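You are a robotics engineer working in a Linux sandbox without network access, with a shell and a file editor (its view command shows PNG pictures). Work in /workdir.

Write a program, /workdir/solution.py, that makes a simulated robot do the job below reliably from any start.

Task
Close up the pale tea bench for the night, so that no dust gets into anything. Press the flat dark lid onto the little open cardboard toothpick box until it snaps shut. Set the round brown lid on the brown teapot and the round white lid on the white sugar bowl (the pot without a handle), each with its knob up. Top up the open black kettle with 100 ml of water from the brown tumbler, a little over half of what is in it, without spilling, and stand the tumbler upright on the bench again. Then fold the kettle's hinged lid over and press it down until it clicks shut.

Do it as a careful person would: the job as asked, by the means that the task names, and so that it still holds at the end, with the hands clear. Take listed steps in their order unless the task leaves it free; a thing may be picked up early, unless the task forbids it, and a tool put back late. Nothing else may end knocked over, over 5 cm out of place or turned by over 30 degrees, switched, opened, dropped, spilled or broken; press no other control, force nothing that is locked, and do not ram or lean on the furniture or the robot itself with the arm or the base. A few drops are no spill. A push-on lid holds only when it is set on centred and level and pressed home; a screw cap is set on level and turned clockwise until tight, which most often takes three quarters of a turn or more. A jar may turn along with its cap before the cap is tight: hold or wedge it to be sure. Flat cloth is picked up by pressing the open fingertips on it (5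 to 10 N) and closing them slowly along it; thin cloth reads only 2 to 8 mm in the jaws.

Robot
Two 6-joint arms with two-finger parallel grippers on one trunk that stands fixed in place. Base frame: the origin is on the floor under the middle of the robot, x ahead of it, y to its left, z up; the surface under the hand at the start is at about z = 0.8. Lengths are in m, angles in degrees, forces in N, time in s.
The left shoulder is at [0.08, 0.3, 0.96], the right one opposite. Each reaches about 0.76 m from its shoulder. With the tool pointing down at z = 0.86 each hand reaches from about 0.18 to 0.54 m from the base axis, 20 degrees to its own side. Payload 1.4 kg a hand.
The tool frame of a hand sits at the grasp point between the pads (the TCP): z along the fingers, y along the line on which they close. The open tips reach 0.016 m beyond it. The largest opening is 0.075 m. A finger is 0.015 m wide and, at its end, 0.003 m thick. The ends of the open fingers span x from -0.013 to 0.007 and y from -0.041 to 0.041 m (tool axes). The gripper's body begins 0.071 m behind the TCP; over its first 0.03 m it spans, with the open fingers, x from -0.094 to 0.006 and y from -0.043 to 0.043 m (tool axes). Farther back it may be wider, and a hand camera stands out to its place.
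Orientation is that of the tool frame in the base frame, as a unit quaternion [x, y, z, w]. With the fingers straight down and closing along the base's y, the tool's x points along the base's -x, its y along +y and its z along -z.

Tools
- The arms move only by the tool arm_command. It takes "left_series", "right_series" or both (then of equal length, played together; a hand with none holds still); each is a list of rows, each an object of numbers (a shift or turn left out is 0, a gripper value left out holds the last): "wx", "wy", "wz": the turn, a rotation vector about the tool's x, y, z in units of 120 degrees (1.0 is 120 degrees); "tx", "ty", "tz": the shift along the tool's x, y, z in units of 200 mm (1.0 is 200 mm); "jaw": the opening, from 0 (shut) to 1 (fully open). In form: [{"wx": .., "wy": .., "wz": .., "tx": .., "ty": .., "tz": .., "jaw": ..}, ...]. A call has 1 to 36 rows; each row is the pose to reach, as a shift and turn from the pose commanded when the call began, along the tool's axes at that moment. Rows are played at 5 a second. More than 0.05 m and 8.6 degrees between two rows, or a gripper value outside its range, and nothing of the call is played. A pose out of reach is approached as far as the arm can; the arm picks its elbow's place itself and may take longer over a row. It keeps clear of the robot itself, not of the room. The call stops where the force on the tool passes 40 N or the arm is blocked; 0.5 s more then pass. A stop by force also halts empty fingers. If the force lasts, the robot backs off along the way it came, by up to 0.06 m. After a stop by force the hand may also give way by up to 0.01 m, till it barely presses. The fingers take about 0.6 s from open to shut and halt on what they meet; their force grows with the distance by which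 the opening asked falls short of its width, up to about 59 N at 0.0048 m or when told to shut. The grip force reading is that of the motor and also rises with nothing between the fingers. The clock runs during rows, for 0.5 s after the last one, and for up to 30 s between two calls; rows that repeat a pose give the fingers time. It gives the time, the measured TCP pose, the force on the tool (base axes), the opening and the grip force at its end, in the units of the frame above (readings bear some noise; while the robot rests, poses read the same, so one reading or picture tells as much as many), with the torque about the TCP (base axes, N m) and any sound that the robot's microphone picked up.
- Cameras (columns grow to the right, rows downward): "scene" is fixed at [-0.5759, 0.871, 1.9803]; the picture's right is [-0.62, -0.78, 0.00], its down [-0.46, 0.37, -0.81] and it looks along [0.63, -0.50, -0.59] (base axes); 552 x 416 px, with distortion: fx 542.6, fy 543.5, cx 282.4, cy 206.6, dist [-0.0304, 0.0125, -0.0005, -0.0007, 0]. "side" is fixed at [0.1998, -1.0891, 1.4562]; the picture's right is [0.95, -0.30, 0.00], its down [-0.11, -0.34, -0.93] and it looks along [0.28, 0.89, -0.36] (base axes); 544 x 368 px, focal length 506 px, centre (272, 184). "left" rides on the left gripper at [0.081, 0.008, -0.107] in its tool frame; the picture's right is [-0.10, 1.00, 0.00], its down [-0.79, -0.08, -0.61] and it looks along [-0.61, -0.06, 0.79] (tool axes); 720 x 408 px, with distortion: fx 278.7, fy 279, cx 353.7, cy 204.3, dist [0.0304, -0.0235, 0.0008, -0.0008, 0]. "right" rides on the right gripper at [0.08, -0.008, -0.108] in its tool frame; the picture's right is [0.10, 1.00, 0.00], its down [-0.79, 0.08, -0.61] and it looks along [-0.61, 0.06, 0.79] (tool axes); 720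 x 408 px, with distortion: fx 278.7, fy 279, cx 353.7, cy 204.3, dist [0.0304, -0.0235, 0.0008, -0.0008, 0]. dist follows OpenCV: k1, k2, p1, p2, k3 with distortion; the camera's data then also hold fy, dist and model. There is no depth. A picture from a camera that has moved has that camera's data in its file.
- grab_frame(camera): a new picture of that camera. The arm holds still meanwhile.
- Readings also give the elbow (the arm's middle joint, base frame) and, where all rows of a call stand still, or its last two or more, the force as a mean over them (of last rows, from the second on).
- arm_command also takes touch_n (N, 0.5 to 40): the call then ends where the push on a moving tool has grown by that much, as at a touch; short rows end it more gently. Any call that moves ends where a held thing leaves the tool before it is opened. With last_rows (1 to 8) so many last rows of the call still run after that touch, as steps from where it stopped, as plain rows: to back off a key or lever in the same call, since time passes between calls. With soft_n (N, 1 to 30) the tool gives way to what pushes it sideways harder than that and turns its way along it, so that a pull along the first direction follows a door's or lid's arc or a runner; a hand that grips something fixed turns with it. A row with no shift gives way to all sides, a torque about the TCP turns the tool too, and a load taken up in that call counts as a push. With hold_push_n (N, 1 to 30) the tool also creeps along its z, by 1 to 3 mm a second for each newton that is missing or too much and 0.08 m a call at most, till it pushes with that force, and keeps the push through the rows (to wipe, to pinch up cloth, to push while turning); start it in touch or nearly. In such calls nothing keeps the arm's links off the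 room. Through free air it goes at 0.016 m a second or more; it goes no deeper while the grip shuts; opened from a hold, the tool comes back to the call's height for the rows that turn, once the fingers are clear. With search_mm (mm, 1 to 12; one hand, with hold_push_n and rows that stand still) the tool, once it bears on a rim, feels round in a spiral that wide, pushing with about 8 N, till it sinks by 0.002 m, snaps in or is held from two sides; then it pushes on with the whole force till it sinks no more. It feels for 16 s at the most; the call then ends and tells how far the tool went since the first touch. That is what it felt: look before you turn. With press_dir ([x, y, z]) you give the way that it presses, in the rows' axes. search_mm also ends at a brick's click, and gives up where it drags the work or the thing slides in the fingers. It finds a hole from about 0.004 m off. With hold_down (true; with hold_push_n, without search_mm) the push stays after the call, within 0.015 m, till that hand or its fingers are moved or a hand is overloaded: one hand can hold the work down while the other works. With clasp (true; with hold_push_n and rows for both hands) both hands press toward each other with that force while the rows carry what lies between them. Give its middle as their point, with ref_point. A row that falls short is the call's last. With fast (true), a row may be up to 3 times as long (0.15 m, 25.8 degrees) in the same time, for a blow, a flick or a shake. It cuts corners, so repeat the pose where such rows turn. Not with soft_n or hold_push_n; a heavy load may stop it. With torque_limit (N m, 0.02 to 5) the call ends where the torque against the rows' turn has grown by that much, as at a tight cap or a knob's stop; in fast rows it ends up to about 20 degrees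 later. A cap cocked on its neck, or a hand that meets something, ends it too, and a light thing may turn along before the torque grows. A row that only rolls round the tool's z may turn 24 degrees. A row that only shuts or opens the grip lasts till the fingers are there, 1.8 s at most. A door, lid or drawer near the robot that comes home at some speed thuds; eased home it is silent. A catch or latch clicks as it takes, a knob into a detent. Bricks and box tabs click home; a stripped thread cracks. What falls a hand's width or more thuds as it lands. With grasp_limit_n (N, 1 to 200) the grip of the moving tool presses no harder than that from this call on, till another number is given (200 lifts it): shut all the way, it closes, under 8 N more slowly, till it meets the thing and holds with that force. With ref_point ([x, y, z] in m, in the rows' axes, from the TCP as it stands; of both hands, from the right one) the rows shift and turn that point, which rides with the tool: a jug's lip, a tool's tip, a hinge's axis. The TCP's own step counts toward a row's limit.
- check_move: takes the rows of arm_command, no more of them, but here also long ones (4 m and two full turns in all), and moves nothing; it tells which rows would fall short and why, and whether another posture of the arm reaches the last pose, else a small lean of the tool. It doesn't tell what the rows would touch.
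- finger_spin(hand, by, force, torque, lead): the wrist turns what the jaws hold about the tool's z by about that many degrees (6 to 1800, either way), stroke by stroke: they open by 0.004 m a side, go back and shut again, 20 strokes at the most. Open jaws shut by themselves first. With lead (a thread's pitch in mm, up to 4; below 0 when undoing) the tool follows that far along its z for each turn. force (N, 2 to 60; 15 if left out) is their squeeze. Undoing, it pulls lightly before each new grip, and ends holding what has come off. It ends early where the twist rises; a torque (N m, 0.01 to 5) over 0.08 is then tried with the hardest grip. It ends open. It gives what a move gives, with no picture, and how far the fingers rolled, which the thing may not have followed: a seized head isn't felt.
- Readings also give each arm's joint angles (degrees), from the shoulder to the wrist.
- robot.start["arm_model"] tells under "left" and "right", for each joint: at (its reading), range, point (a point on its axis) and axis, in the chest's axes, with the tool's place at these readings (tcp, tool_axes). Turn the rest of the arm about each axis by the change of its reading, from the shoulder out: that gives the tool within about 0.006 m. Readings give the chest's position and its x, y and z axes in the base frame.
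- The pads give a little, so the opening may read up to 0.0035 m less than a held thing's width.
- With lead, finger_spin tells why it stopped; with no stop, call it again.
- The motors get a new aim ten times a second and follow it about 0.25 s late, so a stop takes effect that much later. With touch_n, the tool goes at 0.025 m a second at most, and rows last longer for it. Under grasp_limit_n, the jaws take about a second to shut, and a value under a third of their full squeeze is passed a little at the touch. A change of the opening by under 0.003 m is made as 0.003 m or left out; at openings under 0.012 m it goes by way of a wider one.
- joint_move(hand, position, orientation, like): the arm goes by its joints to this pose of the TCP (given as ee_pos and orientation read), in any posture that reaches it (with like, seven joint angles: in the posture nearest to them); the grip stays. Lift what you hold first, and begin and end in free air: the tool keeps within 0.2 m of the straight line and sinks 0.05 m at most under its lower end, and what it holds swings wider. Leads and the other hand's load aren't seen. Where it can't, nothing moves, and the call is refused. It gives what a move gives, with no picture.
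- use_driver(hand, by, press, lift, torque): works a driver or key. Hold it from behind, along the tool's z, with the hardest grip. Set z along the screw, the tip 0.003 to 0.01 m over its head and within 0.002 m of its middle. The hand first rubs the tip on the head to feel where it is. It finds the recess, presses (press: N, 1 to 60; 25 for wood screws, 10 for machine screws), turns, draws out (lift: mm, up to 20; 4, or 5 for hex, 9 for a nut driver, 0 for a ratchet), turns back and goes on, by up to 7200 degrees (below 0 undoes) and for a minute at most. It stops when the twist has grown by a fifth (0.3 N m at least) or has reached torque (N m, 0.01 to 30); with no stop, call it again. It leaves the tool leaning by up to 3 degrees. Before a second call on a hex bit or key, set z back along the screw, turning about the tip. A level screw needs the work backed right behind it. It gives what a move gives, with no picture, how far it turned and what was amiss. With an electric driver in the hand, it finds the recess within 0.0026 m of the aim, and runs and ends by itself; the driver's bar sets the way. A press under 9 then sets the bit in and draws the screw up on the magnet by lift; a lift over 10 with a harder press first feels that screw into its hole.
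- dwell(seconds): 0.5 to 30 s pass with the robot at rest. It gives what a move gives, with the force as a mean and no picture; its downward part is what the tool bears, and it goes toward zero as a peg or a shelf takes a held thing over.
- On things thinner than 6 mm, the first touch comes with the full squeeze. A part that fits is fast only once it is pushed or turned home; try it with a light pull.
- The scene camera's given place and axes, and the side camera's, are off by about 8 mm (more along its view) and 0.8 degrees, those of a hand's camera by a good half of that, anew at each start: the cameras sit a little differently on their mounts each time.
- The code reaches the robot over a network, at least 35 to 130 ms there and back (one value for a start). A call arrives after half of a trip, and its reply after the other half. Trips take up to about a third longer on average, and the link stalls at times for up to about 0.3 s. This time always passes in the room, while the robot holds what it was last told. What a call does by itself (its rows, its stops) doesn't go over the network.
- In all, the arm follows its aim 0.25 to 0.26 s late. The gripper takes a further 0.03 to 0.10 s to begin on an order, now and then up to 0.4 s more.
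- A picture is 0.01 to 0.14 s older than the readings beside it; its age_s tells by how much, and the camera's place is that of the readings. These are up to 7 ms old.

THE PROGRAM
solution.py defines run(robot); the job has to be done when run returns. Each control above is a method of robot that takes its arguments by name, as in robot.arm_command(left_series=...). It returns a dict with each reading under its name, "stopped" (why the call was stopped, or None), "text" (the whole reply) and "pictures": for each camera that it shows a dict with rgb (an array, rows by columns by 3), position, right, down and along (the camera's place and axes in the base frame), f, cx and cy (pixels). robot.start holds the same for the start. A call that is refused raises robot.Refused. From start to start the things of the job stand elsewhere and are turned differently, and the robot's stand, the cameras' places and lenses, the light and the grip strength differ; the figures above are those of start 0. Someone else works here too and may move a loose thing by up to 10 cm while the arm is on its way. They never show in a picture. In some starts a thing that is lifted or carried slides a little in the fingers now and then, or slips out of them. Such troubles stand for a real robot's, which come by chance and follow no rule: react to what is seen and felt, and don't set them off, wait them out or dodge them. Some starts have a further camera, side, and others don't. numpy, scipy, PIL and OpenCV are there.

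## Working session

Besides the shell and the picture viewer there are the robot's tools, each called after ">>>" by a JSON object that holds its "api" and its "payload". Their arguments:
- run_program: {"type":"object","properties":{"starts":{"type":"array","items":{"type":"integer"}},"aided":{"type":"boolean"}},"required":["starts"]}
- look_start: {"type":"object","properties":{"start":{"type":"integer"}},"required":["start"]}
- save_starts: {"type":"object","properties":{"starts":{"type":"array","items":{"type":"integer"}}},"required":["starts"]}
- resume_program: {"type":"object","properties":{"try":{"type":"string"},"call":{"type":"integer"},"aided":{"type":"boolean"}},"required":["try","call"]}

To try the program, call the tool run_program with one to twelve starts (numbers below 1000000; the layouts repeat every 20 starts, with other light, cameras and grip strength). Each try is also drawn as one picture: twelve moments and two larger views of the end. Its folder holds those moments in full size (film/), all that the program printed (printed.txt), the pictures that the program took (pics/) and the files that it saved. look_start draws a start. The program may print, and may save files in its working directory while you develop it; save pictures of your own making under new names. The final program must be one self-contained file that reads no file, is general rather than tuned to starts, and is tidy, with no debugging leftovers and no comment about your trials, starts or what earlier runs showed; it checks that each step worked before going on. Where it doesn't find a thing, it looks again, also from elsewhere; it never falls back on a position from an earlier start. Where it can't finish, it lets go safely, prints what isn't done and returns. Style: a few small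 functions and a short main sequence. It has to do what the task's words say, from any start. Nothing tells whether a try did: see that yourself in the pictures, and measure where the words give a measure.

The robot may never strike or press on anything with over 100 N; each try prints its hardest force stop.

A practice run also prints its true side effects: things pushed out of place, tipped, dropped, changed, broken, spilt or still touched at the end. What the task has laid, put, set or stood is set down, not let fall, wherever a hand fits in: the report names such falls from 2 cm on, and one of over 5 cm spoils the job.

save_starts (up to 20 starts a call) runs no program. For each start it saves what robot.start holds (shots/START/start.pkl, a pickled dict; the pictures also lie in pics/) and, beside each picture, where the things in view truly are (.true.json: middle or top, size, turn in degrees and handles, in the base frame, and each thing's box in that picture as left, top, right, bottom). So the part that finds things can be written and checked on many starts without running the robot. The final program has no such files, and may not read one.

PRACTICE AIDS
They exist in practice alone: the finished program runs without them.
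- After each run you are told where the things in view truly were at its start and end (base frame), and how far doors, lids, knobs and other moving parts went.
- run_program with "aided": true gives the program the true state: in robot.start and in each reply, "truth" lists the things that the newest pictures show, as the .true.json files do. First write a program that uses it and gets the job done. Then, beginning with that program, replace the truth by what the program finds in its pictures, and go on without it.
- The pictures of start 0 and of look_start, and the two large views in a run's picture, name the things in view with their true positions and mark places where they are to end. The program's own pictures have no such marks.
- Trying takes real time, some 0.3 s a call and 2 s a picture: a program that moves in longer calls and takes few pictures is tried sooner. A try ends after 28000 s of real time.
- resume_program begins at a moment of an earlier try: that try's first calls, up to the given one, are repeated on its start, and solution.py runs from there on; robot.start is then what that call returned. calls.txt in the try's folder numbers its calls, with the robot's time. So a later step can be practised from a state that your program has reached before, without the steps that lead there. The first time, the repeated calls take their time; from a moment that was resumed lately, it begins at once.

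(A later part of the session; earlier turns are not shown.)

>>> {"api": "run_program", "payload": {"starts": [31,36,39,40,42,43,44,45], "aided": true}}

```text
start 31: the program ran to its end; ended at 534 s after 300 calls; force stops 0; side effects: none; picture: runs/047_start31/film.png
truly, at the start (base frame, m): empty toothpick box middle [0.394, 0.008, 0.81], turned 34.0 degrees; teapot lid middle [0.472, -0.279, 0.816], turned -177.0 degrees; brown teapot middle [0.602, -0.318, 0.847], turned -84.0 degrees; sugar bowl lid middle [0.417, -0.103, 0.818], turned 153.0 degrees; sugar bowl middle [0.542, -0.137, 0.832], turned -1.0 degrees; smoked tumbler middle [0.53, 0.23, 0.865], turned 90.0 degrees; kettle middle [0.59, 0.037, 0.914], turned -90.0 degrees; tea bench top [0.53, -0.2, 0.8], turned 90.0 degrees; kettle lid middle [0.591, 0.015, 1.072], turned to 82.0 degrees (shut 0.0, open 82.0); white guest towel middle [0.424, 0.29, 0.812], its own corners [[0.478, 0.228, 0.803], [0.481, 0.233, 0.809], [0.503, 0.247, 0.807], [0.479, 0.226, 0.819]], 29% lying open; toothpick box lid middle [0.38, 0.13, 0.804], turned 90.0 degrees; towel warmer switch middle [0.538, 0.49, 0.834], turned to -7.0 degrees (shut -7.0, open 7.0); kettle switch middle [0.493, 0.013, 0.838], turned to 0.0 degrees (shut 0.0, open 14.0); blue teacup middle [0.45, -0.6, 0.836], turned -140.0 degrees; kettle base middle [0.59, 0.068, 0.811], turned -90.0 degrees; dial middle [0.77, -0.21, 0.848], turned to 0.0 degrees (shut 0.0, open 355.0)
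truly, at the end (base frame, m): empty toothpick box middle [0.405, 0.011, 0.81], turned 35.0 degrees; teapot lid middle [0.604, -0.323, 0.903], turned -147.0 degrees; brown teapot middle [0.602, -0.318, 0.847], turned -83.0 degrees; sugar bowl lid middle [0.541, -0.137, 0.876], turned 138.0 degrees; sugar bowl middle [0.542, -0.137, 0.832], turned -1.0 degrees; smoked tumbler middle [0.537, 0.225, 0.865], turned 90.0 degrees; kettle middle [0.59, 0.036, 0.914], turned -90.0 degrees; tea bench top [0.53, -0.2, 0.8], turned 90.0 degrees; kettle lid middle [0.591, 0.064, 1.015], turned to -0.0 degrees (shut 0.0, open 82.0); white guest towel middle [0.424, 0.29, 0.812], its own corners [[0.478, 0.228, 0.803], [0.481, 0.233, 0.809], [0.503, 0.247, 0.807], [0.479, 0.226, 0.819]], 29% lying open; toothpick box lid middle [0.405, 0.011, 0.817], turned 35.0 degrees; towel warmer switch middle [0.538, 0.49, 0.834], turned to -7.0 degrees (shut -7.0, open 7.0); blue teacup middle [0.45, -0.6, 0.836], turned -140.0 degrees; kettle switch middle [0.494, 0.012, 0.838], turned to 0.0 degrees (shut 0.0, open 14.0); towel warmer door middle [0.537, 0.639, 0.999], turned to 0.0 degrees (shut 0.0, open 110.0)
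truly, parts that move: kettle lid turns from 0 (shut) to 82 (open) degrees: 82 at the start, -0 to 82 on the way, -0 at the end; towel warmer switch turns from -7 (shut) to 7 (open) degrees: -7 at the start, -7 to -7 on the way, -7 at the end; kettle switch turns from 0 (shut) to 14 (open) degrees: 0 at the start, 0 to 0 on the way, 0 at the end; dial turns from 0 (shut) to 355 (open) degrees: 0 at the start, 0 to 0 on the way, 0 at the end; towel warmer door turns from 0 (shut) to 110 (open) degrees: 0 at the start, 0 to 0 on the way, 0 at the end; teapot cupboard left door turns from 0 (shut) to 95 (open) degrees: 0 at the start, 0 to 0 on the way, 0 at the end
Poured 111 ml into the kettle.
The tea bench is closed up.

start 36: the program ran to its end; ended at 408 s after 250 calls; force stops 0; side effects: none; picture: runs/047_start36/film.png
truly, at the start (base frame, m): empty toothpick box middle [0.441, 0.213, 0.81], turned -89.0 degrees; teapot lid middle [0.34, -0.209, 0.816], turned -66.0 degrees; brown teapot middle [0.544, -0.264, 0.847], turned -22.0 degrees; sugar bowl lid middle [0.412, -0.033, 0.818], turned -118.0 degrees; sugar bowl middle [0.56, -0.1, 0.832], turned 180.0 degrees; smoked tumbler middle [0.53, 0.33, 0.865], turned 90.0 degrees; kettle middle [0.59, 0.137, 0.914], turned -90.0 degrees; tea bench top [0.53, -0.1, 0.8], turned 90.0 degrees; kettle lid middle [0.591, 0.115, 1.072], turned to 82.0 degrees (shut 0.0, open 82.0); toothpick box lid middle [0.38, 0.23, 0.804], turned 90.0 degrees; white guest towel middle [0.424, 0.39, 0.812], its own corners [[0.478, 0.328, 0.803], [0.481, 0.333, 0.809], [0.503, 0.347, 0.807], [0.479, 0.326, 0.819]], 29% lying open; blue teacup middle [0.45, -0.5, 0.836], turned -140.0 degrees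; kettle switch middle [0.493, 0.113, 0.838], turned to 0.0 degrees (shut 0.0, open 14.0); kettle base middle [0.59, 0.168, 0.811], turned -90.0 degrees; tea tray middle [0.49, -0.59, 0.825], turned 90.0 degrees; towel warmer switch middle [0.538, 0.59, 0.834], turned to -7.0 degrees (shut -7.0, open 7.0)
truly, at the end (base frame, m): empty toothpick box middle [0.445, 0.221, 0.81], turned -89.0 degrees; teapot lid middle [0.549, -0.264, 0.903], turned -170.0 degrees; brown teapot middle [0.544, -0.264, 0.847], turned -22.0 degrees; sugar bowl lid middle [0.56, -0.1, 0.876], turned -134.0 degrees; sugar bowl middle [0.56, -0.1, 0.832], turned 179.0 degrees; smoked tumbler middle [0.534, 0.331, 0.865], turned 90.0 degrees; kettle middle [0.59, 0.137, 0.914], turned -90.0 degrees; tea bench top [0.53, -0.1, 0.8], turned 90.0 degrees; kettle lid middle [0.59, 0.165, 1.015], turned to -0.0 degrees (shut 0.0, open 82.0); white guest towel middle [0.424, 0.39, 0.812], its own corners [[0.478, 0.328, 0.803], [0.481, 0.333, 0.809], [0.503, 0.347, 0.807], [0.479, 0.326, 0.819]], 29% lying open; toothpick box lid middle [0.445, 0.221, 0.817], turned 91.0 degrees; blue teacup middle [0.45, -0.5, 0.836], turned -140.0 degrees; kettle switch middle [0.493, 0.113, 0.838], turned to 0.0 degrees (shut 0.0, open 14.0); kettle base middle [0.59, 0.168, 0.811], turned -90.0 degrees; tea tray middle [0.49, -0.59, 0.825], turned 90.0 degrees; towel warmer switch middle [0.538, 0.59, 0.834], turned to -7.0 degrees (shut -7.0, open 7.0)
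truly, parts that move: kettle lid turns from 0 (shut) to 82 (open) degrees: 82 at the start, -0 to 82 on the way, -0 at the end; kettle switch turns from 0 (shut) to 14 (open) degrees: 0 at the start, 0 to 0 on the way, 0 at the end; towel warmer switch turns from -7 (shut) to 7 (open) degrees: -7 at the start, -7 to -7 on the way, -7 at the end; teapot cupboard left door turns from 0 (shut) to 95 (open) degrees: 0 at the start, 0 to 0 on the way, 0 at the end; dial turns from 0 (shut) to 355 (open) degrees: 0 at the start, 0 to 0 on the way, 0 at the end
Poured 108 ml into the kettle.
The tea bench is closed up.

start 39: the program ran to its end; ended at 436 s after 239 calls; force stops 0; side effects: none; picture: runs/047_start39/film.png
truly, at the start (base frame, m): empty toothpick box middle [0.457, 0.183, 0.81], turned 48.0 degrees; teapot lid middle [0.404, -0.069, 0.816], turned -18.0 degrees; brown teapot middle [0.548, -0.228, 0.847], turned -173.0 degrees; sugar bowl lid middle [0.466, 0.042, 0.818], turned -179.0 degrees; sugar bowl middle [0.58, 0.03, 0.832], turned 90.0 degrees; smoked tumbler middle [0.58, 0.38, 0.865], turned 90.0 degrees; kettle middle [0.64, 0.187, 0.914], turned -90.0 degrees; tea bench top [0.58, -0.05, 0.8], turned 90.0 degrees; kettle lid middle [0.641, 0.165, 1.072], turned to 82.0 degrees (shut 0.0, open 82.0); toothpick box lid middle [0.43, 0.28, 0.804], turned 90.0 degrees; white guest towel middle [0.474, 0.44, 0.812], its own corners [[0.528, 0.378, 0.803], [0.531, 0.383, 0.809], [0.553, 0.397, 0.807], [0.529, 0.376, 0.819]], 29% lying open; blue teacup middle [0.5, -0.45, 0.836], turned -140.0 degrees; kettle switch middle [0.543, 0.163, 0.838], turned to 0.0 degrees (shut 0.0, open 14.0); kettle base middle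 [0.64, 0.218, 0.811], turned -90.0 degrees; tea tray middle [0.54, -0.54, 0.825], turned 90.0 degrees; teaspoon middle [0.61, -0.55, 0.816], turned 95.0 degrees
truly, at the end (base frame, m): empty toothpick box middle [0.454, 0.174, 0.81], turned 49.0 degrees; teapot lid middle [0.546, -0.226, 0.903], turned -24.0 degrees; brown teapot middle [0.548, -0.228, 0.847], turned -172.0 degrees; sugar bowl lid middle [0.581, 0.029, 0.876], turned -179.0 degrees; sugar bowl middle [0.58, 0.03, 0.832], turned 90.0 degrees; smoked tumbler middle [0.582, 0.38, 0.865], turned 90.0 degrees; kettle middle [0.64, 0.187, 0.914], turned -90.0 degrees; tea bench top [0.58, -0.05, 0.8], turned 90.0 degrees; kettle lid middle [0.64, 0.215, 1.015], turned to -0.0 degrees (shut 0.0, open 82.0); toothpick box lid middle [0.454, 0.174, 0.817], turned 49.0 degrees; white guest towel middle [0.474, 0.44, 0.812], its own corners [[0.528, 0.378, 0.803], [0.531, 0.383, 0.809], [0.553, 0.397, 0.807], [0.529, 0.376, 0.819]], 29% lying open; blue teacup middle [0.5, -0.45, 0.836], turned -140.0 degrees; kettle switch middle [0.543, 0.163, 0.838], turned to 0.0 degrees (shut 0.0, open 14.0); tea tray middle [0.54, -0.54, 0.825], turned 90.0 degrees; kettle base middle [0.64, 0.218, 0.811], turned -90.0 degrees
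truly, parts that move: kettle lid turns from 0 (shut) to 82 (open) degrees: 82 at the start, -0 to 82 on the way, -0 at the end; kettle switch turns from 0 (shut) to 14 (open) degrees: 0 at the start, 0 to 0 on the way, 0 at the end; towel warmer switch turns from -7 (shut) to 7 (open) degrees: -7 at the start, -7 to -7 on the way, -7 at the end; teapot cupboard left door turns from 0 (shut) to 95 (open) degrees: 0 at the start, 0 to 0 on the way, 0 at the end; dial turns from 0 (shut) to 355 (open) degrees: 0 at the start, 0 to 0 on the way, 0 at the end
Trouble: the teapot lid isn't where it was
Poured 100 ml into the kettle.
The tea bench is closed up.

start 40: the program ran to its end; ended at 486 s after 320 calls; force stops 0; side effects: none; picture: runs/047_start40/film.png
truly, at the start (base frame, m): empty toothpick box middle [0.433, 0.215, 0.81], turned -91.0 degrees; teapot lid middle [0.351, -0.04, 0.816], turned -91.0 degrees; brown teapot middle [0.592, -0.22, 0.847], turned -1.0 degrees; sugar bowl lid middle [0.344, 0.075, 0.818], turned -73.0 degrees; sugar bowl middle [0.651, -0.088, 0.832], turned 97.0 degrees; smoked tumbler middle [0.53, 0.33, 0.865], turned 90.0 degrees; kettle middle [0.59, 0.137, 0.914], turned -90.0 degrees; tea bench top [0.53, -0.1, 0.8], turned 90.0 degrees; kettle lid middle [0.591, 0.115, 1.072], turned to 82.0 degrees (shut 0.0, open 82.0); toothpick box lid middle [0.38, 0.23, 0.804], turned 90.0 degrees; white guest towel middle [0.424, 0.39, 0.812], its own corners [[0.478, 0.328, 0.803], [0.481, 0.333, 0.809], [0.503, 0.347, 0.807], [0.479, 0.326, 0.819]], 29% lying open; blue teacup middle [0.45, -0.5, 0.836], turned -140.0 degrees; kettle switch middle [0.493, 0.113, 0.838], turned to 0.0 degrees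 (shut 0.0, open 14.0); kettle base middle [0.59, 0.168, 0.811], turned -90.0 degrees; tea tray middle [0.49, -0.59, 0.825], turned 90.0 degrees; towel warmer switch middle [0.538, 0.59, 0.834], turned to -7.0 degrees (shut -7.0, open 7.0)
truly, at the end (base frame, m): empty toothpick box middle [0.428, 0.209, 0.81], turned -92.0 degrees; teapot lid middle [0.597, -0.221, 0.903], turned -120.0 degrees; brown teapot middle [0.592, -0.22, 0.847], turned -1.0 degrees; sugar bowl lid middle [0.649, -0.09, 0.876], turned -104.0 degrees; sugar bowl middle [0.649, -0.089, 0.832], turned 98.0 degrees; smoked tumbler middle [0.535, 0.33, 0.865], turned 94.0 degrees; kettle middle [0.587, 0.137, 0.914], turned -90.0 degrees; tea bench top [0.53, -0.1, 0.8], turned 90.0 degrees; kettle lid middle [0.588, 0.165, 1.015], turned to -0.0 degrees (shut 0.0, open 82.0); toothpick box lid middle [0.428, 0.209, 0.817], turned 88.0 degrees; white guest towel middle [0.424, 0.39, 0.812], its own corners [[0.478, 0.328, 0.803], [0.481, 0.333, 0.809], [0.503, 0.347, 0.807], [0.479, 0.326, 0.819]], 29% lying open; blue teacup middle [0.45, -0.5, 0.836], turned -140.0 degrees; kettle switch middle [0.491, 0.113, 0.838], turned to 0.0 degrees (shut 0.0, open 14.0); kettle base middle [0.59, 0.168, 0.811], turned -90.0 degrees; tea tray middle [0.49, -0.59, 0.825], turned 90.0 degrees
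truly, parts that move: kettle lid turns from 0 (shut) to 82 (open) degrees: 82 at the start, -0 to 82 on the way, -0 at the end; kettle switch turns from 0 (shut) to 14 (open) degrees: 0 at the start, 0 to 0 on the way, 0 at the end; towel warmer switch turns from -7 (shut) to 7 (open) degrees: -7 at the start, -7 to -7 on the way, -7 at the end; teapot cupboard left door turns from 0 (shut) to 95 (open) degrees: 0 at the start, 0 to 0 on the way, 0 at the end; dial turns from 0 (shut) to 355 (open) degrees: 0 at the start, 0 to 0 on the way, 0 at the end
Poured 95 ml into the kettle.
The tea bench is closed up.

start 42: the program ran to its end; ended at 437 s after 250 calls; force stops 0; side effects: none; picture: runs/047_start42/film.png
truly, at the start (base frame, m): empty toothpick box middle [0.408, 0.073, 0.81], turned 57.0 degrees; teapot lid middle [0.414, -0.223, 0.816], turned -40.0 degrees; brown teapot middle [0.562, -0.295, 0.847], turned 108.0 degrees; sugar bowl lid middle [0.408, -0.049, 0.818], turned 41.0 degrees; sugar bowl middle [0.702, -0.103, 0.832], turned 149.0 degrees; smoked tumbler middle [0.58, 0.28, 0.865], turned 90.0 degrees; kettle middle [0.64, 0.087, 0.914], turned -90.0 degrees; tea bench top [0.58, -0.15, 0.8], turned 90.0 degrees; kettle lid middle [0.641, 0.065, 1.072], turned to 82.0 degrees (shut 0.0, open 82.0); white guest towel middle [0.474, 0.34, 0.812], its own corners [[0.528, 0.278, 0.803], [0.531, 0.283, 0.809], [0.553, 0.297, 0.807], [0.529, 0.276, 0.819]], 29% lying open; toothpick box lid middle [0.43, 0.18, 0.804], turned 90.0 degrees; blue teacup middle [0.5, -0.55, 0.836], turned -140.0 degrees; kettle switch middle [0.543, 0.063, 0.838], turned to 0.0 degrees (shut 0.0, open 14.0); towel warmer switch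 middle [0.588, 0.54, 0.834], turned to -7.0 degrees (shut -7.0, open 7.0); kettle base middle [0.64, 0.118, 0.811], turned -90.0 degrees; tea tray middle [0.54, -0.64, 0.825], turned 90.0 degrees
truly, at the end (base frame, m): empty toothpick box middle [0.408, 0.082, 0.81], turned 58.0 degrees; teapot lid middle [0.563, -0.29, 0.903], turned -25.0 degrees; brown teapot middle [0.562, -0.295, 0.847], turned 108.0 degrees; sugar bowl lid middle [0.703, -0.103, 0.876], turned -20.0 degrees; sugar bowl middle [0.702, -0.103, 0.832], turned 149.0 degrees; smoked tumbler middle [0.583, 0.279, 0.865], turned 88.0 degrees; kettle middle [0.639, 0.087, 0.914], turned -90.0 degrees; tea bench top [0.58, -0.15, 0.8], turned 90.0 degrees; kettle lid middle [0.64, 0.115, 1.015], turned to -0.0 degrees (shut 0.0, open 82.0); white guest towel middle [0.474, 0.34, 0.812], its own corners [[0.528, 0.278, 0.803], [0.531, 0.283, 0.809], [0.553, 0.297, 0.807], [0.529, 0.276, 0.819]], 29% lying open; toothpick box lid middle [0.408, 0.082, 0.817], turned 58.0 degrees; blue teacup middle [0.5, -0.55, 0.836], turned -140.0 degrees; kettle switch middle [0.543, 0.063, 0.838], turned to 0.0 degrees (shut 0.0, open 14.0)
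truly, parts that move: kettle lid turns from 0 (shut) to 82 (open) degrees: 82 at the start, -0 to 82 on the way, -0 at the end; kettle switch turns from 0 (shut) to 14 (open) degrees: 0 at the start, 0 to 0 on the way, 0 at the end; towel warmer switch turns from -7 (shut) to 7 (open) degrees: -7 at the start, -7 to -7 on the way, -7 at the end; teapot cupboard left door turns from 0 (shut) to 95 (open) degrees: 0 at the start, 0 to 0 on the way, 0 at the end; dial turns from 0 (shut) to 355 (open) degrees: 0 at the start, 0 to 0 on the way, 0 at the end
Poured 98 ml into the kettle.
The tea bench is closed up.

start 43: the program ran to its end; ended at 404 s after 243 calls; force stops 0; side effects: none; picture: runs/047_start43/film.png
truly, at the start (base frame, m): empty toothpick box middle [0.47, -0.017, 0.81], turned -122.0 degrees; teapot lid middle [0.482, -0.357, 0.816], turned -21.0 degrees; brown teapot middle [0.671, -0.33, 0.847], turned 21.0 degrees; sugar bowl lid middle [0.475, -0.146, 0.818], turned -66.0 degrees; sugar bowl middle [0.676, -0.146, 0.832], turned -154.0 degrees; smoked tumbler middle [0.63, 0.23, 0.865], turned 90.0 degrees; kettle middle [0.69, 0.037, 0.914], turned -90.0 degrees; tea bench top [0.63, -0.2, 0.8], turned 90.0 degrees; kettle lid middle [0.691, 0.015, 1.072], turned to 82.0 degrees (shut 0.0, open 82.0); white guest towel middle [0.524, 0.29, 0.812], its own corners [[0.578, 0.228, 0.803], [0.581, 0.233, 0.809], [0.603, 0.247, 0.807], [0.579, 0.226, 0.819]], 29% lying open; toothpick box lid middle [0.48, 0.13, 0.804], turned 90.0 degrees; towel warmer switch middle [0.638, 0.49, 0.834], turned to -7.0 degrees (shut -7.0, open 7.0); blue teacup middle [0.55, -0.6, 0.836], turned -140.0 degrees; kettle switch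 middle [0.593, 0.013, 0.838], turned to 0.0 degrees (shut 0.0, open 14.0); kettle base middle [0.69, 0.068, 0.811], turned -90.0 degrees; towel chest top drawer middle [0.615, 0.56, 0.646], slid to 0.0 (shut 0.0, open 0.37)
truly, at the end (base frame, m): empty toothpick box middle [0.471, -0.024, 0.81], turned -122.0 degrees; teapot lid middle [0.676, -0.329, 0.903], turned -49.0 degrees; brown teapot middle [0.672, -0.331, 0.847], turned 22.0 degrees; sugar bowl lid middle [0.676, -0.146, 0.876], turned -35.0 degrees; sugar bowl middle [0.676, -0.146, 0.832], turned -154.0 degrees; smoked tumbler middle [0.633, 0.231, 0.865], turned 94.0 degrees; kettle middle [0.69, 0.036, 0.914], turned -90.0 degrees; tea bench top [0.63, -0.2, 0.8], turned 90.0 degrees; kettle lid middle [0.69, 0.064, 1.015], turned to -0.0 degrees (shut 0.0, open 82.0); white guest towel middle [0.524, 0.29, 0.812], its own corners [[0.578, 0.228, 0.803], [0.581, 0.233, 0.809], [0.603, 0.247, 0.807], [0.579, 0.226, 0.819]], 29% lying open; toothpick box lid middle [0.471, -0.024, 0.817], turned 58.0 degrees
truly, parts that move: kettle lid turns from 0 (shut) to 82 (open) degrees: 82 at the start, -0 to 82 on the way, -0 at the end; towel warmer switch turns from -7 (shut) to 7 (open) degrees: -7 at the start, -7 to -7 on the way, -7 at the end; kettle switch turns from 0 (shut) to 14 (open) degrees: 0 at the start, 0 to 0 on the way, 0 at the end; towel chest top drawer slides from 0 (shut) to 370 (open) mm: 0 at the start, 0 to 0 on the way, 0 at the end; towel warmer door turns from 0 (shut) to 110 (open) degrees: 0 at the start, 0 to 0 on the way, 0 at the end; teapot cupboard left door turns from 0 (shut) to 95 (open) degrees: 0 at the start, 0 to 0 on the way, 0 at the end; dial turns from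 0 (shut) to 355 (open) degrees: 0 at the start, 0 to 0 on the way, 0 at the end
Poured 95 ml into the kettle.
The tea bench is closed up.

start 44: the program ran to its end; ended at 1014 s after 598 calls; force stops 0; side effects: pick box on the floor; pick box was pushed out of place; pick box was dropped, not set down; picture: runs/047_start44/film.png
truly, at the start (base frame, m): empty toothpick box middle [0.449, 0.226, 0.81], turned -134.0 degrees; teapot lid middle [0.353, -0.185, 0.816], turned 88.0 degrees; brown teapot middle [0.526, -0.181, 0.847], turned 11.0 degrees; sugar bowl lid middle [0.39, -0.014, 0.818], turned -153.0 degrees; sugar bowl middle [0.53, 0.03, 0.832], turned 90.0 degrees; smoked tumbler middle [0.53, 0.38, 0.865], turned 90.0 degrees; kettle middle [0.59, 0.187, 0.914], turned -90.0 degrees; tea bench top [0.53, -0.05, 0.8], turned 90.0 degrees; kettle lid middle [0.591, 0.165, 1.072], turned to 82.0 degrees (shut 0.0, open 82.0); toothpick box lid middle [0.38, 0.28, 0.804], turned 90.0 degrees; white guest towel middle [0.424, 0.44, 0.812], its own corners [[0.478, 0.378, 0.803], [0.481, 0.383, 0.809], [0.503, 0.397, 0.807], [0.479, 0.376, 0.819]], 29% lying open; blue teacup middle [0.45, -0.45, 0.836], turned -140.0 degrees; kettle switch middle [0.493, 0.163, 0.838], turned to 0.0 degrees (shut 0.0, open 14.0); kettle base middle [0.59, 0.218, 0.811], turned -90.0 degrees; tea tray middle [0.49, -0.54, 0.825], turned 90.0 degrees; teaspoon middle [0.56, -0.55, 0.816], turned 95.0 degrees
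truly, at the end (base frame, m): empty toothpick box middle [0.237, 0.158, 0.01], turned -162.0 degrees; teapot lid middle [0.531, -0.179, 0.903], turned 148.0 degrees; brown teapot middle [0.526, -0.181, 0.847], turned 11.0 degrees; sugar bowl lid middle [0.53, 0.031, 0.88], turned -138.0 degrees; sugar bowl middle [0.53, 0.03, 0.832], turned 90.0 degrees; smoked tumbler middle [0.533, 0.381, 0.865], turned 90.0 degrees; kettle middle [0.589, 0.187, 0.914], turned -90.0 degrees; tea bench top [0.53, -0.05, 0.8], turned 90.0 degrees; kettle lid middle [0.59, 0.215, 1.015], turned to -0.0 degrees (shut 0.0, open 82.0); toothpick box lid middle [0.38, 0.281, 0.804], turned 90.0 degrees; white guest towel middle [0.424, 0.44, 0.812], its own corners [[0.478, 0.378, 0.803], [0.481, 0.383, 0.809], [0.503, 0.397, 0.807], [0.479, 0.376, 0.819]], 29% lying open; blue teacup middle [0.45, -0.45, 0.836], turned -140.0 degrees; kettle switch middle [0.493, 0.162, 0.838], turned to 0.0 degrees (shut 0.0, open 14.0); tea tray middle [0.49, -0.54, 0.825], turned 90.0 degrees; kettle base middle [0.59, 0.218, 0.811], turned -90.0 degrees; white teacup middle [0.44, -0.64, 0.836], turned -120.0 degrees
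truly, parts that move: kettle lid turns from 0 (shut) to 82 (open) degrees: 82 at the start, -0 to 82 on the way, -0 at the end; kettle switch turns from 0 (shut) to 14 (open) degrees: 0 at the start, 0 to 0 on the way, 0 at the end; towel warmer switch turns from -7 (shut) to 7 (open) degrees: -7 at the start, -7 to -7 on the way, -7 at the end; dial turns from 0 (shut) to 355 (open) degrees: 0 at the start, 0 to 0 on the way, 0 at the end
Trouble: can't find the box
Trouble: can't find the box
Trouble: can't find the box
Trouble: can't find the box
Poured 103 ml into the kettle.
Not done: shut the toothpick box

start 45: the program ran to its end; ended at 457 s after 254 calls; force stops 0; side effects: none; picture: runs/047_start45/film.png
truly, at the start (base frame, m): empty toothpick box middle [0.421, 0.052, 0.81], turned 134.0 degrees; teapot lid middle [0.4, -0.205, 0.816], turned -101.0 degrees; brown teapot middle [0.587, -0.277, 0.847], turned -155.0 degrees; sugar bowl lid middle [0.416, -0.056, 0.818], turned -46.0 degrees; sugar bowl middle [0.58, -0.07, 0.832], turned 90.0 degrees; smoked tumbler middle [0.58, 0.28, 0.865], turned 90.0 degrees; kettle middle [0.64, 0.087, 0.914], turned -90.0 degrees; tea bench top [0.58, -0.15, 0.8], turned 90.0 degrees; kettle lid middle [0.641, 0.065, 1.072], turned to 82.0 degrees (shut 0.0, open 82.0); white guest towel middle [0.474, 0.34, 0.812], its own corners [[0.528, 0.278, 0.803], [0.531, 0.283, 0.809], [0.553, 0.297, 0.807], [0.529, 0.276, 0.819]], 29% lying open; toothpick box lid middle [0.43, 0.18, 0.804], turned 90.0 degrees; blue teacup middle [0.5, -0.55, 0.836], turned -140.0 degrees; kettle switch middle [0.543, 0.063, 0.838], turned to 0.0 degrees (shut 0.0, open 14.0); towel warmer switch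 middle [0.588, 0.54, 0.834], turned to -7.0 degrees (shut -7.0, open 7.0); kettle base middle [0.64, 0.118, 0.811], turned -90.0 degrees; tea tray middle [0.54, -0.64, 0.825], turned 90.0 degrees
truly, at the end (base frame, m): empty toothpick box middle [0.429, 0.051, 0.81], turned 133.0 degrees; teapot lid middle [0.586, -0.278, 0.903], turned -71.0 degrees; brown teapot middle [0.587, -0.277, 0.847], turned -155.0 degrees; sugar bowl lid middle [0.581, -0.07, 0.876], turned -75.0 degrees; sugar bowl middle [0.58, -0.07, 0.832], turned 90.0 degrees; smoked tumbler middle [0.584, 0.28, 0.865], turned 90.0 degrees; kettle middle [0.64, 0.087, 0.914], turned -90.0 degrees; tea bench top [0.58, -0.15, 0.8], turned 90.0 degrees; kettle lid middle [0.64, 0.115, 1.015], turned to -0.0 degrees (shut 0.0, open 82.0); white guest towel middle [0.474, 0.34, 0.812], its own corners [[0.528, 0.278, 0.803], [0.531, 0.283, 0.809], [0.553, 0.297, 0.807], [0.529, 0.276, 0.819]], 29% lying open; toothpick box lid middle [0.429, 0.051, 0.817], turned 133.0 degrees; blue teacup middle [0.5, -0.55, 0.836], turned -140.0 degrees; kettle switch middle [0.543, 0.063, 0.838], turned to 0.0 degrees (shut 0.0, open 14.0)
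truly, parts that move: kettle lid turns from 0 (shut) to 82 (open) degrees: 82 at the start, -0 to 82 on the way, -0 at the end; kettle switch turns from 0 (shut) to 14 (open) degrees: 0 at the start, 0 to 0 on the way, 0 at the end; towel warmer switch turns from -7 (shut) to 7 (open) degrees: -7 at the start, -7 to -7 on the way, -7 at the end; teapot cupboard left door turns from 0 (shut) to 95 (open) degrees: 0 at the start, 0 to 0 on the way, 0 at the end; dial turns from 0 (shut) to 355 (open) degrees: 0 at the start, 0 to 0 on the way, 0 at the end
Poured 100 ml into the kettle.
The tea bench is closed up.
```

```bash
cd /workdir; for s in 44 31 36 40; do echo == $s; grep -v "survey$\|let_go\|check_rim \[0. 0. 0.\]" runs/047_start$s/notes.txt | head -60; done; grep -h "hook_on\|press" runs/047_start{39,42,43,45}/notes.txt
```

```text
== 44
40 t66 p11 confirm box lid True [379.9 279.6]
43 t69 p12 confirm box lid True [379.1 279.4]
47 t75 p12 close_on left box lid w61.6 lean28 [-1.1  0.2 -0.6  0.2  0.1  0.4]
55 t86 p14 confirm box True [448.9 225.5]
57 t87 p15 check_hold True [ 0.1 -0.1  0.1  0.2  0.1 -0.3]
65 t102 p15 hook_on 5.2 [-3.7  1.6  4.1]
76 t113 p18 confirm box True [448.6 219.4]
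78 t115 p19 check_hold True [-0.  -0.   0.   0.1  0.  -0.3]
86 t130 p19 hook_on 5.0 [-3.3  0.8  2.5]
93 t139 p19 press False 
106 t155 p20 press False 
114 t163 p23 confirm box False [448.  213.1]
176 t281 p41 survey TROUBLE can't find the box
181 t290 p42 check_hold False [0. 0. 0. 0. 0. 0.]
190 t299 p42 lower -0.1 [ 1.4  0.5 -0.   0.3 -0.5  0.1] [-6.2 -0.4 12.5]
262 t427 p63 survey TROUBLE can't find the box
326 t546 p82 survey TROUBLE can't find the box
392 t666 p102 survey TROUBLE can't find the box
397 t683 p103 confirm teapot lid True [ 352.2 -184.5]
400 t687 p104 confirm teapot lid True [ 351.4 -184.3]
402 t692 p104 close_on right teapot lid w14.7 lean30 [-0.9 -0.  -0.7  0.2 -0.1 -0.1]
409 t704 p106 confirm teapot True [ 527.3 -180.1]
411 t706 p107 check_hold True [-0.2 -0.5  0.1  0.2 -0.2 -0.1]
419 t714 p107 lower -1.1 [ 2.6  1.3 -1.   0.2 -0.6  0.1] [1.6 0.6 5.3]
430 t745 p109 confirm sugar lid True [389.2 -14.8]
433 t749 p110 confirm sugar lid True [389.3 -14.9]
442 t762 p110 close_on left sugar lid w18.7 lean30 [ 1.8  0.5  1.3  0.1 -0.1  0.3]
450 t773 p112 confirm sugar bowl True [528.8  30.4]
452 t774 p113 check_hold True [ 0.1  1.   1.   1.   0.4 -0.9]
459 t782 p113 lower 4.2 [ 0.8 -0.5  4.2 -0.1 -0.4  0.1] [-0.6  0.7  3.1]
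466 t790 p115 confirm sugar bowl True [528.3  30.7]
468 t792 p116 check_hold True [ 0.1  0.2 -0.1  0.1  0.3 -0.1]
480 t804 p116 lower 3.4 [ 2.4 -0.1  3.5 -0.1 -0.5  0. ] [-5.8  5.3  0.1]
491 t815 p119 confirm sugar bowl True [527.9  30.5]
493 t817 p120 check_hold True [ 0.2  0.  -0.1  0.1  0.4 -0. ]
502 t827 p120 lower 2.2 [ 4.2 -0.5  2.3 -0.3 -1.1 -0.2] [-7.7  3.9 -0.9]
518 t857 p124 measure_water 180.9
522 t867 p125 confirm tumbler True [528.7 380. ]
526 t872 p126 confirm tumbler True [530.3 378.9]
528 t876 p126 close_on left tumbler w64.5 lean70 [ 0.9  0.6  0.1  0.  -0.3  0.1]
551 t921 p131 pour 50 74.2
554 t926 p132 check_hold True [ 0.  -0.3 -0.   0.   0.  -0.1]
565 t936 p132 lower -1.1 [ 3.2 -0.  -1.1 -0.  -0.9  0. ] [-1.6 -0.9  3.5]
580 t959 p136 measure_water 77.9
591 t989 p137 close_on left kettle w23.1 lean89 [ 0.3 -0.5 -1.3  0.4 -0.1 -0.2]
594 t1003 p137 press True heard: thudheard: click
== 31
40 t63 p11 confirm box lid True [380.1 129.7]
43 t65 p12 confirm box lid True [380.  129.6]
45 t69 p12 close_on left box lid w61.8 lean15 [-0.9  0.7 -1.8 -0.   0.1 -0.1]
52 t78 p14 confirm box True [394.2   8.2]
54 t79 p15 check_hold True [-0.5 -0.1 -0.3  0.3 -0.1 -0.5]
62 t93 p15 hook_on 1.5 [-3.9  3.  -0.4]
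65 t97 p15 press True heard: snap
75 t121 p17 confirm teapot lid True [ 470.8 -278.9]
78 t124 p18 confirm teapot lid True [ 470.8 -279.1]
80 t128 p18 close_on right teapot lid w14.7 lean40 [1.7 1.2 1.2 0.  0.  0.1]
89 t140 p20 confirm teapot True [ 600.7 -322.4]
91 t141 p21 check_hold True [ 1.3  1.5 -0.7 -0.6 -0.2  0.3]
100 t150 p21 lower -1.1 [ 1.1 -0.4 -1.1 -0.  -0.3 -0.2] [-3.3  0.2  5. ]
111 t177 p23 confirm sugar lid True [ 416.1 -103. ]
114 t180 p24 confirm sugar lid True [ 416.4 -102.9]
116 t184 p24 close_on right sugar lid w18.9 lean30 [ 2.2  1.9  1.4  0.1 -0.2  0.1]
123 t193 p26 confirm sugar bowl True [ 540.9 -138.1]
125 t194 p27 check_hold True [ 0.3  0.9  0.4 -0.7  0.1  0.4]
136 t205 p27 lower -1.2 [-0.9  1.  -1.2  0.2  0.1  0.4] [-4.7 -1.9  1.6]
154 t255 p31 measure_water 183.7
158 t266 p32 confirm tumbler True [530.6 230. ]
161 t268 p33 confirm tumbler True [530.7 229.1]
164 t273 p33 close_on left tumbler w65.3 lean70 [-0.3  0.1 -0.8 -0.1 -0.1  0. ]
187 t313 p38 pour 50 73.8
190 t318 p39 check_hold True [-0.   0.4  0.  -0.1 -0.   0.1]
201 t328 p39 lower -0.2 [ 4.7 -1.5 -0.1 -0.4 -1.   0.2] [-2.6  1.   0.3]
218 t374 p43 measure_water 92.8
222 t384 p44 confirm tumbler True [534.  227.6]
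225 t387 p45 confirm tumbler True [535.1 226.2]
230 t394 p45 close_on left tumbler w65.0 lean70 [-1.2  0.2 -2.  -0.   0.1 -0.4]
253 t434 p50 pour 50 74.4
256 t439 p51 check_hold True [-0.7  1.6  0.9 -0.3 -0.1  0.7]
267 t448 p51 lower 0.0 [ 4.  -0.1  0.2 -0.1 -1.1  0.2] [-1.1  0.3  3.1]
284 t487 p55 measure_water 72.8
293 t509 p56 close_on right kettle w23.0 lean87 [ 0.3  0.2  0.7  0.2  0.1 -0.2]
296 t524 p56 press True heard: snapheard: click
== 36
40 t64 p10 confirm box lid True [382.3 227.8]
44 t68 p11 confirm box lid True [381.9 227.9]
49 t76 p11 close_on left box lid w61.8 lean28 [ 2.2 -1.3  0.4 -0.5 -0.3  0.4]
56 t83 p13 confirm box True [442.5 210.7]
58 t84 p14 check_hold False [0. 0. 0. 0. 0. 0.]
63 t90 p16 check_hold True [-0.9 -1.  -0.7  0.1 -0.1  0. ]
63 t90 p16 inspect
68 t96 p18 confirm box True [442.4 211.1]
70 t98 p19 check_hold False [0. 0. 0. 0. 0. 0.]
78 t111 p19 hook_on 1.9 [-3.7  0.5  0.7]
81 t115 p19 press True heard: snap
89 t141 p20 confirm teapot lid True [ 340.6 -212. ]
92 t144 p21 confirm teapot lid True [ 340.8 -210.4]
94 t148 p21 close_on right teapot lid w14.7 lean30 [-1.7  0.2 -1.1  0.1  0.4  0.2]
104 t164 p24 confirm teapot True [ 544.5 -265.2]
106 t165 p25 check_hold True [ 0.2  1.5  1.3 -1.  -0.5  0.4]
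117 t176 p25 lower -1.0 [ 2.5  1.2 -1.   0.2 -0.6  0.1] [-4.6 -0.8  0.1]
128 t203 p27 confirm sugar lid True [411.9 -33.6]
131 t206 p28 confirm sugar lid True [411.8 -33.6]
134 t211 p28 close_on right sugar lid w18.6 lean30 [ 0.8  0.4 -1.8  0.  -0.2  0.1]
142 t222 p30 confirm sugar bowl True [ 559.5 -101.5]
144 t224 p31 check_hold True [-0.4  0.5  0.3 -0.3  0.   0.2]
153 t234 p31 lower -0.5 [ 1.2  2.2 -0.5  0.4 -0.3  0.2] [5.  2.5 4.3]
169 t263 p35 measure_water 178.9
174 t275 p36 confirm tumbler True [531.5 328.5]
177 t278 p37 confirm tumbler True [531.1 327.8]
180 t283 p37 close_on left tumbler w66.0 lean70 [ 1.7  0.6  1.2  0.6 -0.7 -0. ]
202 t316 p42 pour 50 74.4
205 t321 p43 check_hold True [-0.  0. -0. -0. -0.  0.]
216 t331 p43 lower -0.7 [ 4.6  0.4 -0.6  0.1 -1.2 -0.1] [-3.3 -0.6  3.3]
234 t358 p48 measure_water 71.1
243 t385 p49 close_on left kettle w23.1 lean89 [ 0.1  0.6 -0.6 -0.6 -0.6 -0.1]
246 t399 p49 press True heard: snapheard: click
== 40
36 t61 p9 confirm box lid True [384.  227.7]
40 t65 p10 confirm box lid True [383.6 227.7]
42 t68 p10 close_on left box lid w61.7 lean28 [-0.3  0.7 -0.2  0.1 -0.1 -0.1]
49 t75 p12 confirm box True [437. 213.]
51 t77 p13 check_hold False [0. 0. 0. 0. 0. 0.]
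56 t83 p15 check_hold True [ 0.1  0.4 -0.1  0.   0.2 -0.1]
56 t83 p15 inspect
61 t89 p17 confirm box True [436.4 212.8]
63 t90 p18 check_hold False [0. 0. 0. 0. 0. 0.]
71 t105 p18 hook_on 1.6 [ 3.8 -1.2 -1.7]
73 t108 p18 press True heard: snap
82 t133 p19 confirm teapot lid True [354.  -40.3]
85 t136 p20 confirm teapot lid True [353.4 -39.1]
89 t142 p20 close_on right teapot lid w14.9 lean30 [ 1.1 -1.1  0.2 -0.1 -0.1 -0.6]
97 t154 p22 confirm teapot True [ 596.7 -221. ]
99 t156 p23 check_hold True [-0.2 -1.1 -0.   0.4 -0.2 -0.2]
109 t166 p23 lower -1.8 [ 1.1  1.4 -1.8  0.1 -0.3  0.1] [-5.5 -0.4  0.8]
120 t196 p25 confirm sugar lid True [346.2  76.3]
124 t200 p26 confirm sugar lid True [346.   77.4]
130 t209 p26 close_on right sugar lid w18.5 lean40 [ 0.6  0.6  0.   0.3 -0.2  0.1]
138 t220 p28 confirm sugar bowl True [653.4 -89.3]
140 t222 p29 check_hold True [-0.6  0.7 -1.4 -0.2 -0.   0.2]
152 t234 p29 lower 5.0 [ 1.2  0.3  5.   0.1 -0.3  0.3] [-10.4  -4.4  -1.8]
161 t243 p31 confirm sugar bowl True [653. -89.]
163 t244 p32 check_hold True [ 0.5  0.3 -0.  -0.4  0.6  0.3]
177 t258 p32 lower 4.4 [ 1.1 -0.3  4.4  0.1 -0.4 -0.2] [1.6 0.3 2.6]
184 t265 p34 confirm sugar bowl True [652.5 -89. ]
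186 t266 p35 check_hold True [ 0.4 -0.2 -0.5  0.2  1.2 -0.1]
198 t278 p35 lower 3.3 [ 1.4  1.3  3.3  0.2 -0.6  0.3] [-1.3  0.4  1.5]
206 t286 p37 confirm sugar bowl True [652.8 -88.7]
208 t288 p38 check_hold True [ 0.1 -0.4 -0.4  0.3  0.5 -0.3]
222 t301 p38 lower -1.7 [-0.   0.1 -1.7  0.  -0.1 -0.1] [7.2 2.6 4.3]
240 t332 p43 measure_water 181.0
244 t343 p44 confirm tumbler True [532.8 328.9]
248 t347 p45 confirm tumbler True [532.8 327.2]
250 t351 p45 close_on left tumbler w65.7 lean70 [ 0.7 -0.2  1.   0.1 -0.2  0. ]
273 t394 p50 pour 50 74.2
276 t399 p51 check_hold True [ 0.5 -0.7 -1.2  0.1  0.1 -0.3]
287 t409 p51 lower -0.1 [ 4.8 -0.2 -0.  -0.1 -1.1  0.1] [ 0.5 -0.7  2.2]
302 t434 p55 measure_water 86.3
313 t462 p56 close_on left kettle w23.1 lean89 [ 1.2 -1.4  0.7 -0.4 -0.1 -0.5]
316 t476 p56 press True heard: snapheard: click
58 t93 p13 hook_on 2.4 [-5.2  2.5 -0.2]
61 t96 p13 press True heard: snap
235 t427 p44 press True heard: snapheard: click
64 t95 p14 hook_on 1.5 [ 2.8 -2.8 -1.1]
67 t99 p14 press True heard: snap
246 t427 p44 press True heard: snapheard: click
65 t101 p14 hook_on 2.6 [-4.6  3.8  0.5]
67 t104 p14 press True heard: snap
239 t394 p44 press True heard: snapheard: click
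60 t102 p13 hook_on 2.5 [-4.   2.   0.5]
63 t106 p13 press True heard: snap
250 t447 p46 press True heard: snapheard: click
```

```bash
cd /workdir/src; export OMP_NUM_THREADS=1; cat tr.py rel.py; python3 tr.py 47 44 "empty toothpick box" | head -40; python3 mv.py 47 44 15 16 19 20 21 22
```

```text
"tr.py run start [names]: changes of the truth through a run"
from dv import *
L=load(*sys.argv[1:3]); last={}; n=0; p=0; held=None
for name,kw,q in L:
    if name=='mark': held=q['thing']; continue
    n+=name!='start'; p+=name=='grab_frame'
    for t in q.get('truth',[]) or []:
        if 'centre' not in t: continue
        k=t['name']; v=np.r_[np.array(t['centre'])*1000,t.get('yaw',0),t.get('tilt',0)]
        if len(sys.argv)>3 and not any(s in k for s in sys.argv[3:]): continue
        if k in last and np.abs(v-last[k]).max()>.5: print(n,'p%d'%p,k,v,v-last[k])
        last[k]=v
"rel.py run start from to lidname basename: true relative pose (base's frame) through calls"
from dv import *
run,s,i,j,ln,bn=sys.argv[1:7]; T={}; b0=None
for n,a,kw,q in moves(load(run,s)):
    for t in q.get('truth',[]) or []: T[t['name']]=t
    if int(i)<=n<=int(j):
        l,b=T[NAMES[ln]],T[NAMES[bn]]; b0=b0 or (np.array(b['centre']),a.reading[:3,3]); R=spin(-Z*np.radians(b['yaw']))
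        print(n,a.side[0],R@(np.array(l['centre'])-b['centre'])*1000,(l['yaw']-b['yaw']+90)%180-90,l['tilt'],b['tilt'],'box',R@(b['centre']-b0[0])*1000,b['yaw'],'| read',R@(a.reading[:3,3]-b0[1])*1000,R@(gap(a.reading,a.command)*MD)[:3],R@a.force,[l for l in q['text'].splitlines() if l.startswith('heard')])
63 p15 empty toothpick box [ 448.  225.  810. -133.    0.] [-1. -1.  0.  1.  0.]
64 p15 empty toothpick box [ 448.  221.  810. -134.    0.] [ 0. -4.  0. -1.  0.]
65 p15 empty toothpick box [ 448.  220.  810. -134.    1.] [ 0. -1.  0.  0.  1.]
66 p15 empty toothpick box [ 449.  220.  810. -134.    0.] [ 1.  0.  0.  0. -1.]
84 p19 empty toothpick box [ 447.  217.  810. -133.    0.] [-2. -3.  0.  1.  0.]
85 p19 empty toothpick box [ 447.  217.  810. -132.    0.] [0. 0. 0. 1. 0.]
86 p19 empty toothpick box [ 449.  214.  810. -133.    1.] [ 2. -3.  0. -1.  1.]
90 p19 empty toothpick box [ 449.  214.  809. -133.    1.] [ 0.  0. -1.  0.  0.]
92 p19 empty toothpick box [ 449.  214.  810. -133.    0.] [ 0.  0.  1.  0. -1.]
93 p19 empty toothpick box [ 450.  213.  810. -132.    0.] [ 1. -1.  0.  1.  0.]
94 p19 empty toothpick box [ 440.  217.  831. -129.    4.] [-10.   4.  21.   3.   4.]
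97 p20 empty toothpick box [ 443.  217.  815. -129.    4.] [  3.   0. -16.   0.   0.]
98 p20 empty toothpick box [ 439.  220.  811. -130.    2.] [-4.  3. -4. -1. -2.]
99 p20 empty toothpick box [ 439.  220.  810. -129.    0.] [ 0.  0. -1.  1. -2.]
100 p20 empty toothpick box [ 440.  220.  810. -130.    0.] [ 1.  0.  0. -1.  0.]
101 p20 empty toothpick box [ 440.  221.  809. -130.    0.] [ 0.  1. -1.  0.  0.]
102 p20 empty toothpick box [ 441.  221.  809. -130.    0.] [1. 0. 0. 0. 0.]
104 p20 empty toothpick box [ 442.  221.  809. -130.    0.] [1. 0. 0. 0. 0.]
106 p20 empty toothpick box [ 442.  222.  810. -130.    1.] [0. 1. 1. 0. 1.]
107 p20 empty toothpick box [ 433.  225.  831. -129.    4.] [-9.  3. 21.  1.  3.]
109 p21 empty toothpick box [ 433.  225.  831. -128.    4.] [0. 0. 0. 1. 0.]
111 p22 empty toothpick box [ 433.  225.  831. -128.    5.] [0. 0. 0. 0. 1.]
112 p22 empty toothpick box [ 399.  210.  892. -121.    7.] [-34. -15.  61.   7.   2.]
113 p23 empty toothpick box [ 399.  210.  892. -121.    8.] [0. 0. 0. 0. 1.]
114 p23 empty toothpick box [ 398.  211.  892. -121.   10.] [-1.  1.  0.  0.  2.]
115 p23 empty toothpick box [ 231.  151. 1022. -124.   22.] [-167.  -60.  130.   -3.   12.]
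117 p24 empty toothpick box [ 230.  151. 1020. -123.   21.] [-1.  0. -2.  1. -1.]
118 p24 empty toothpick box [ 237.  158.   10. -162.    0.] [    7.     7. -1010.   -39.   -21.]
```

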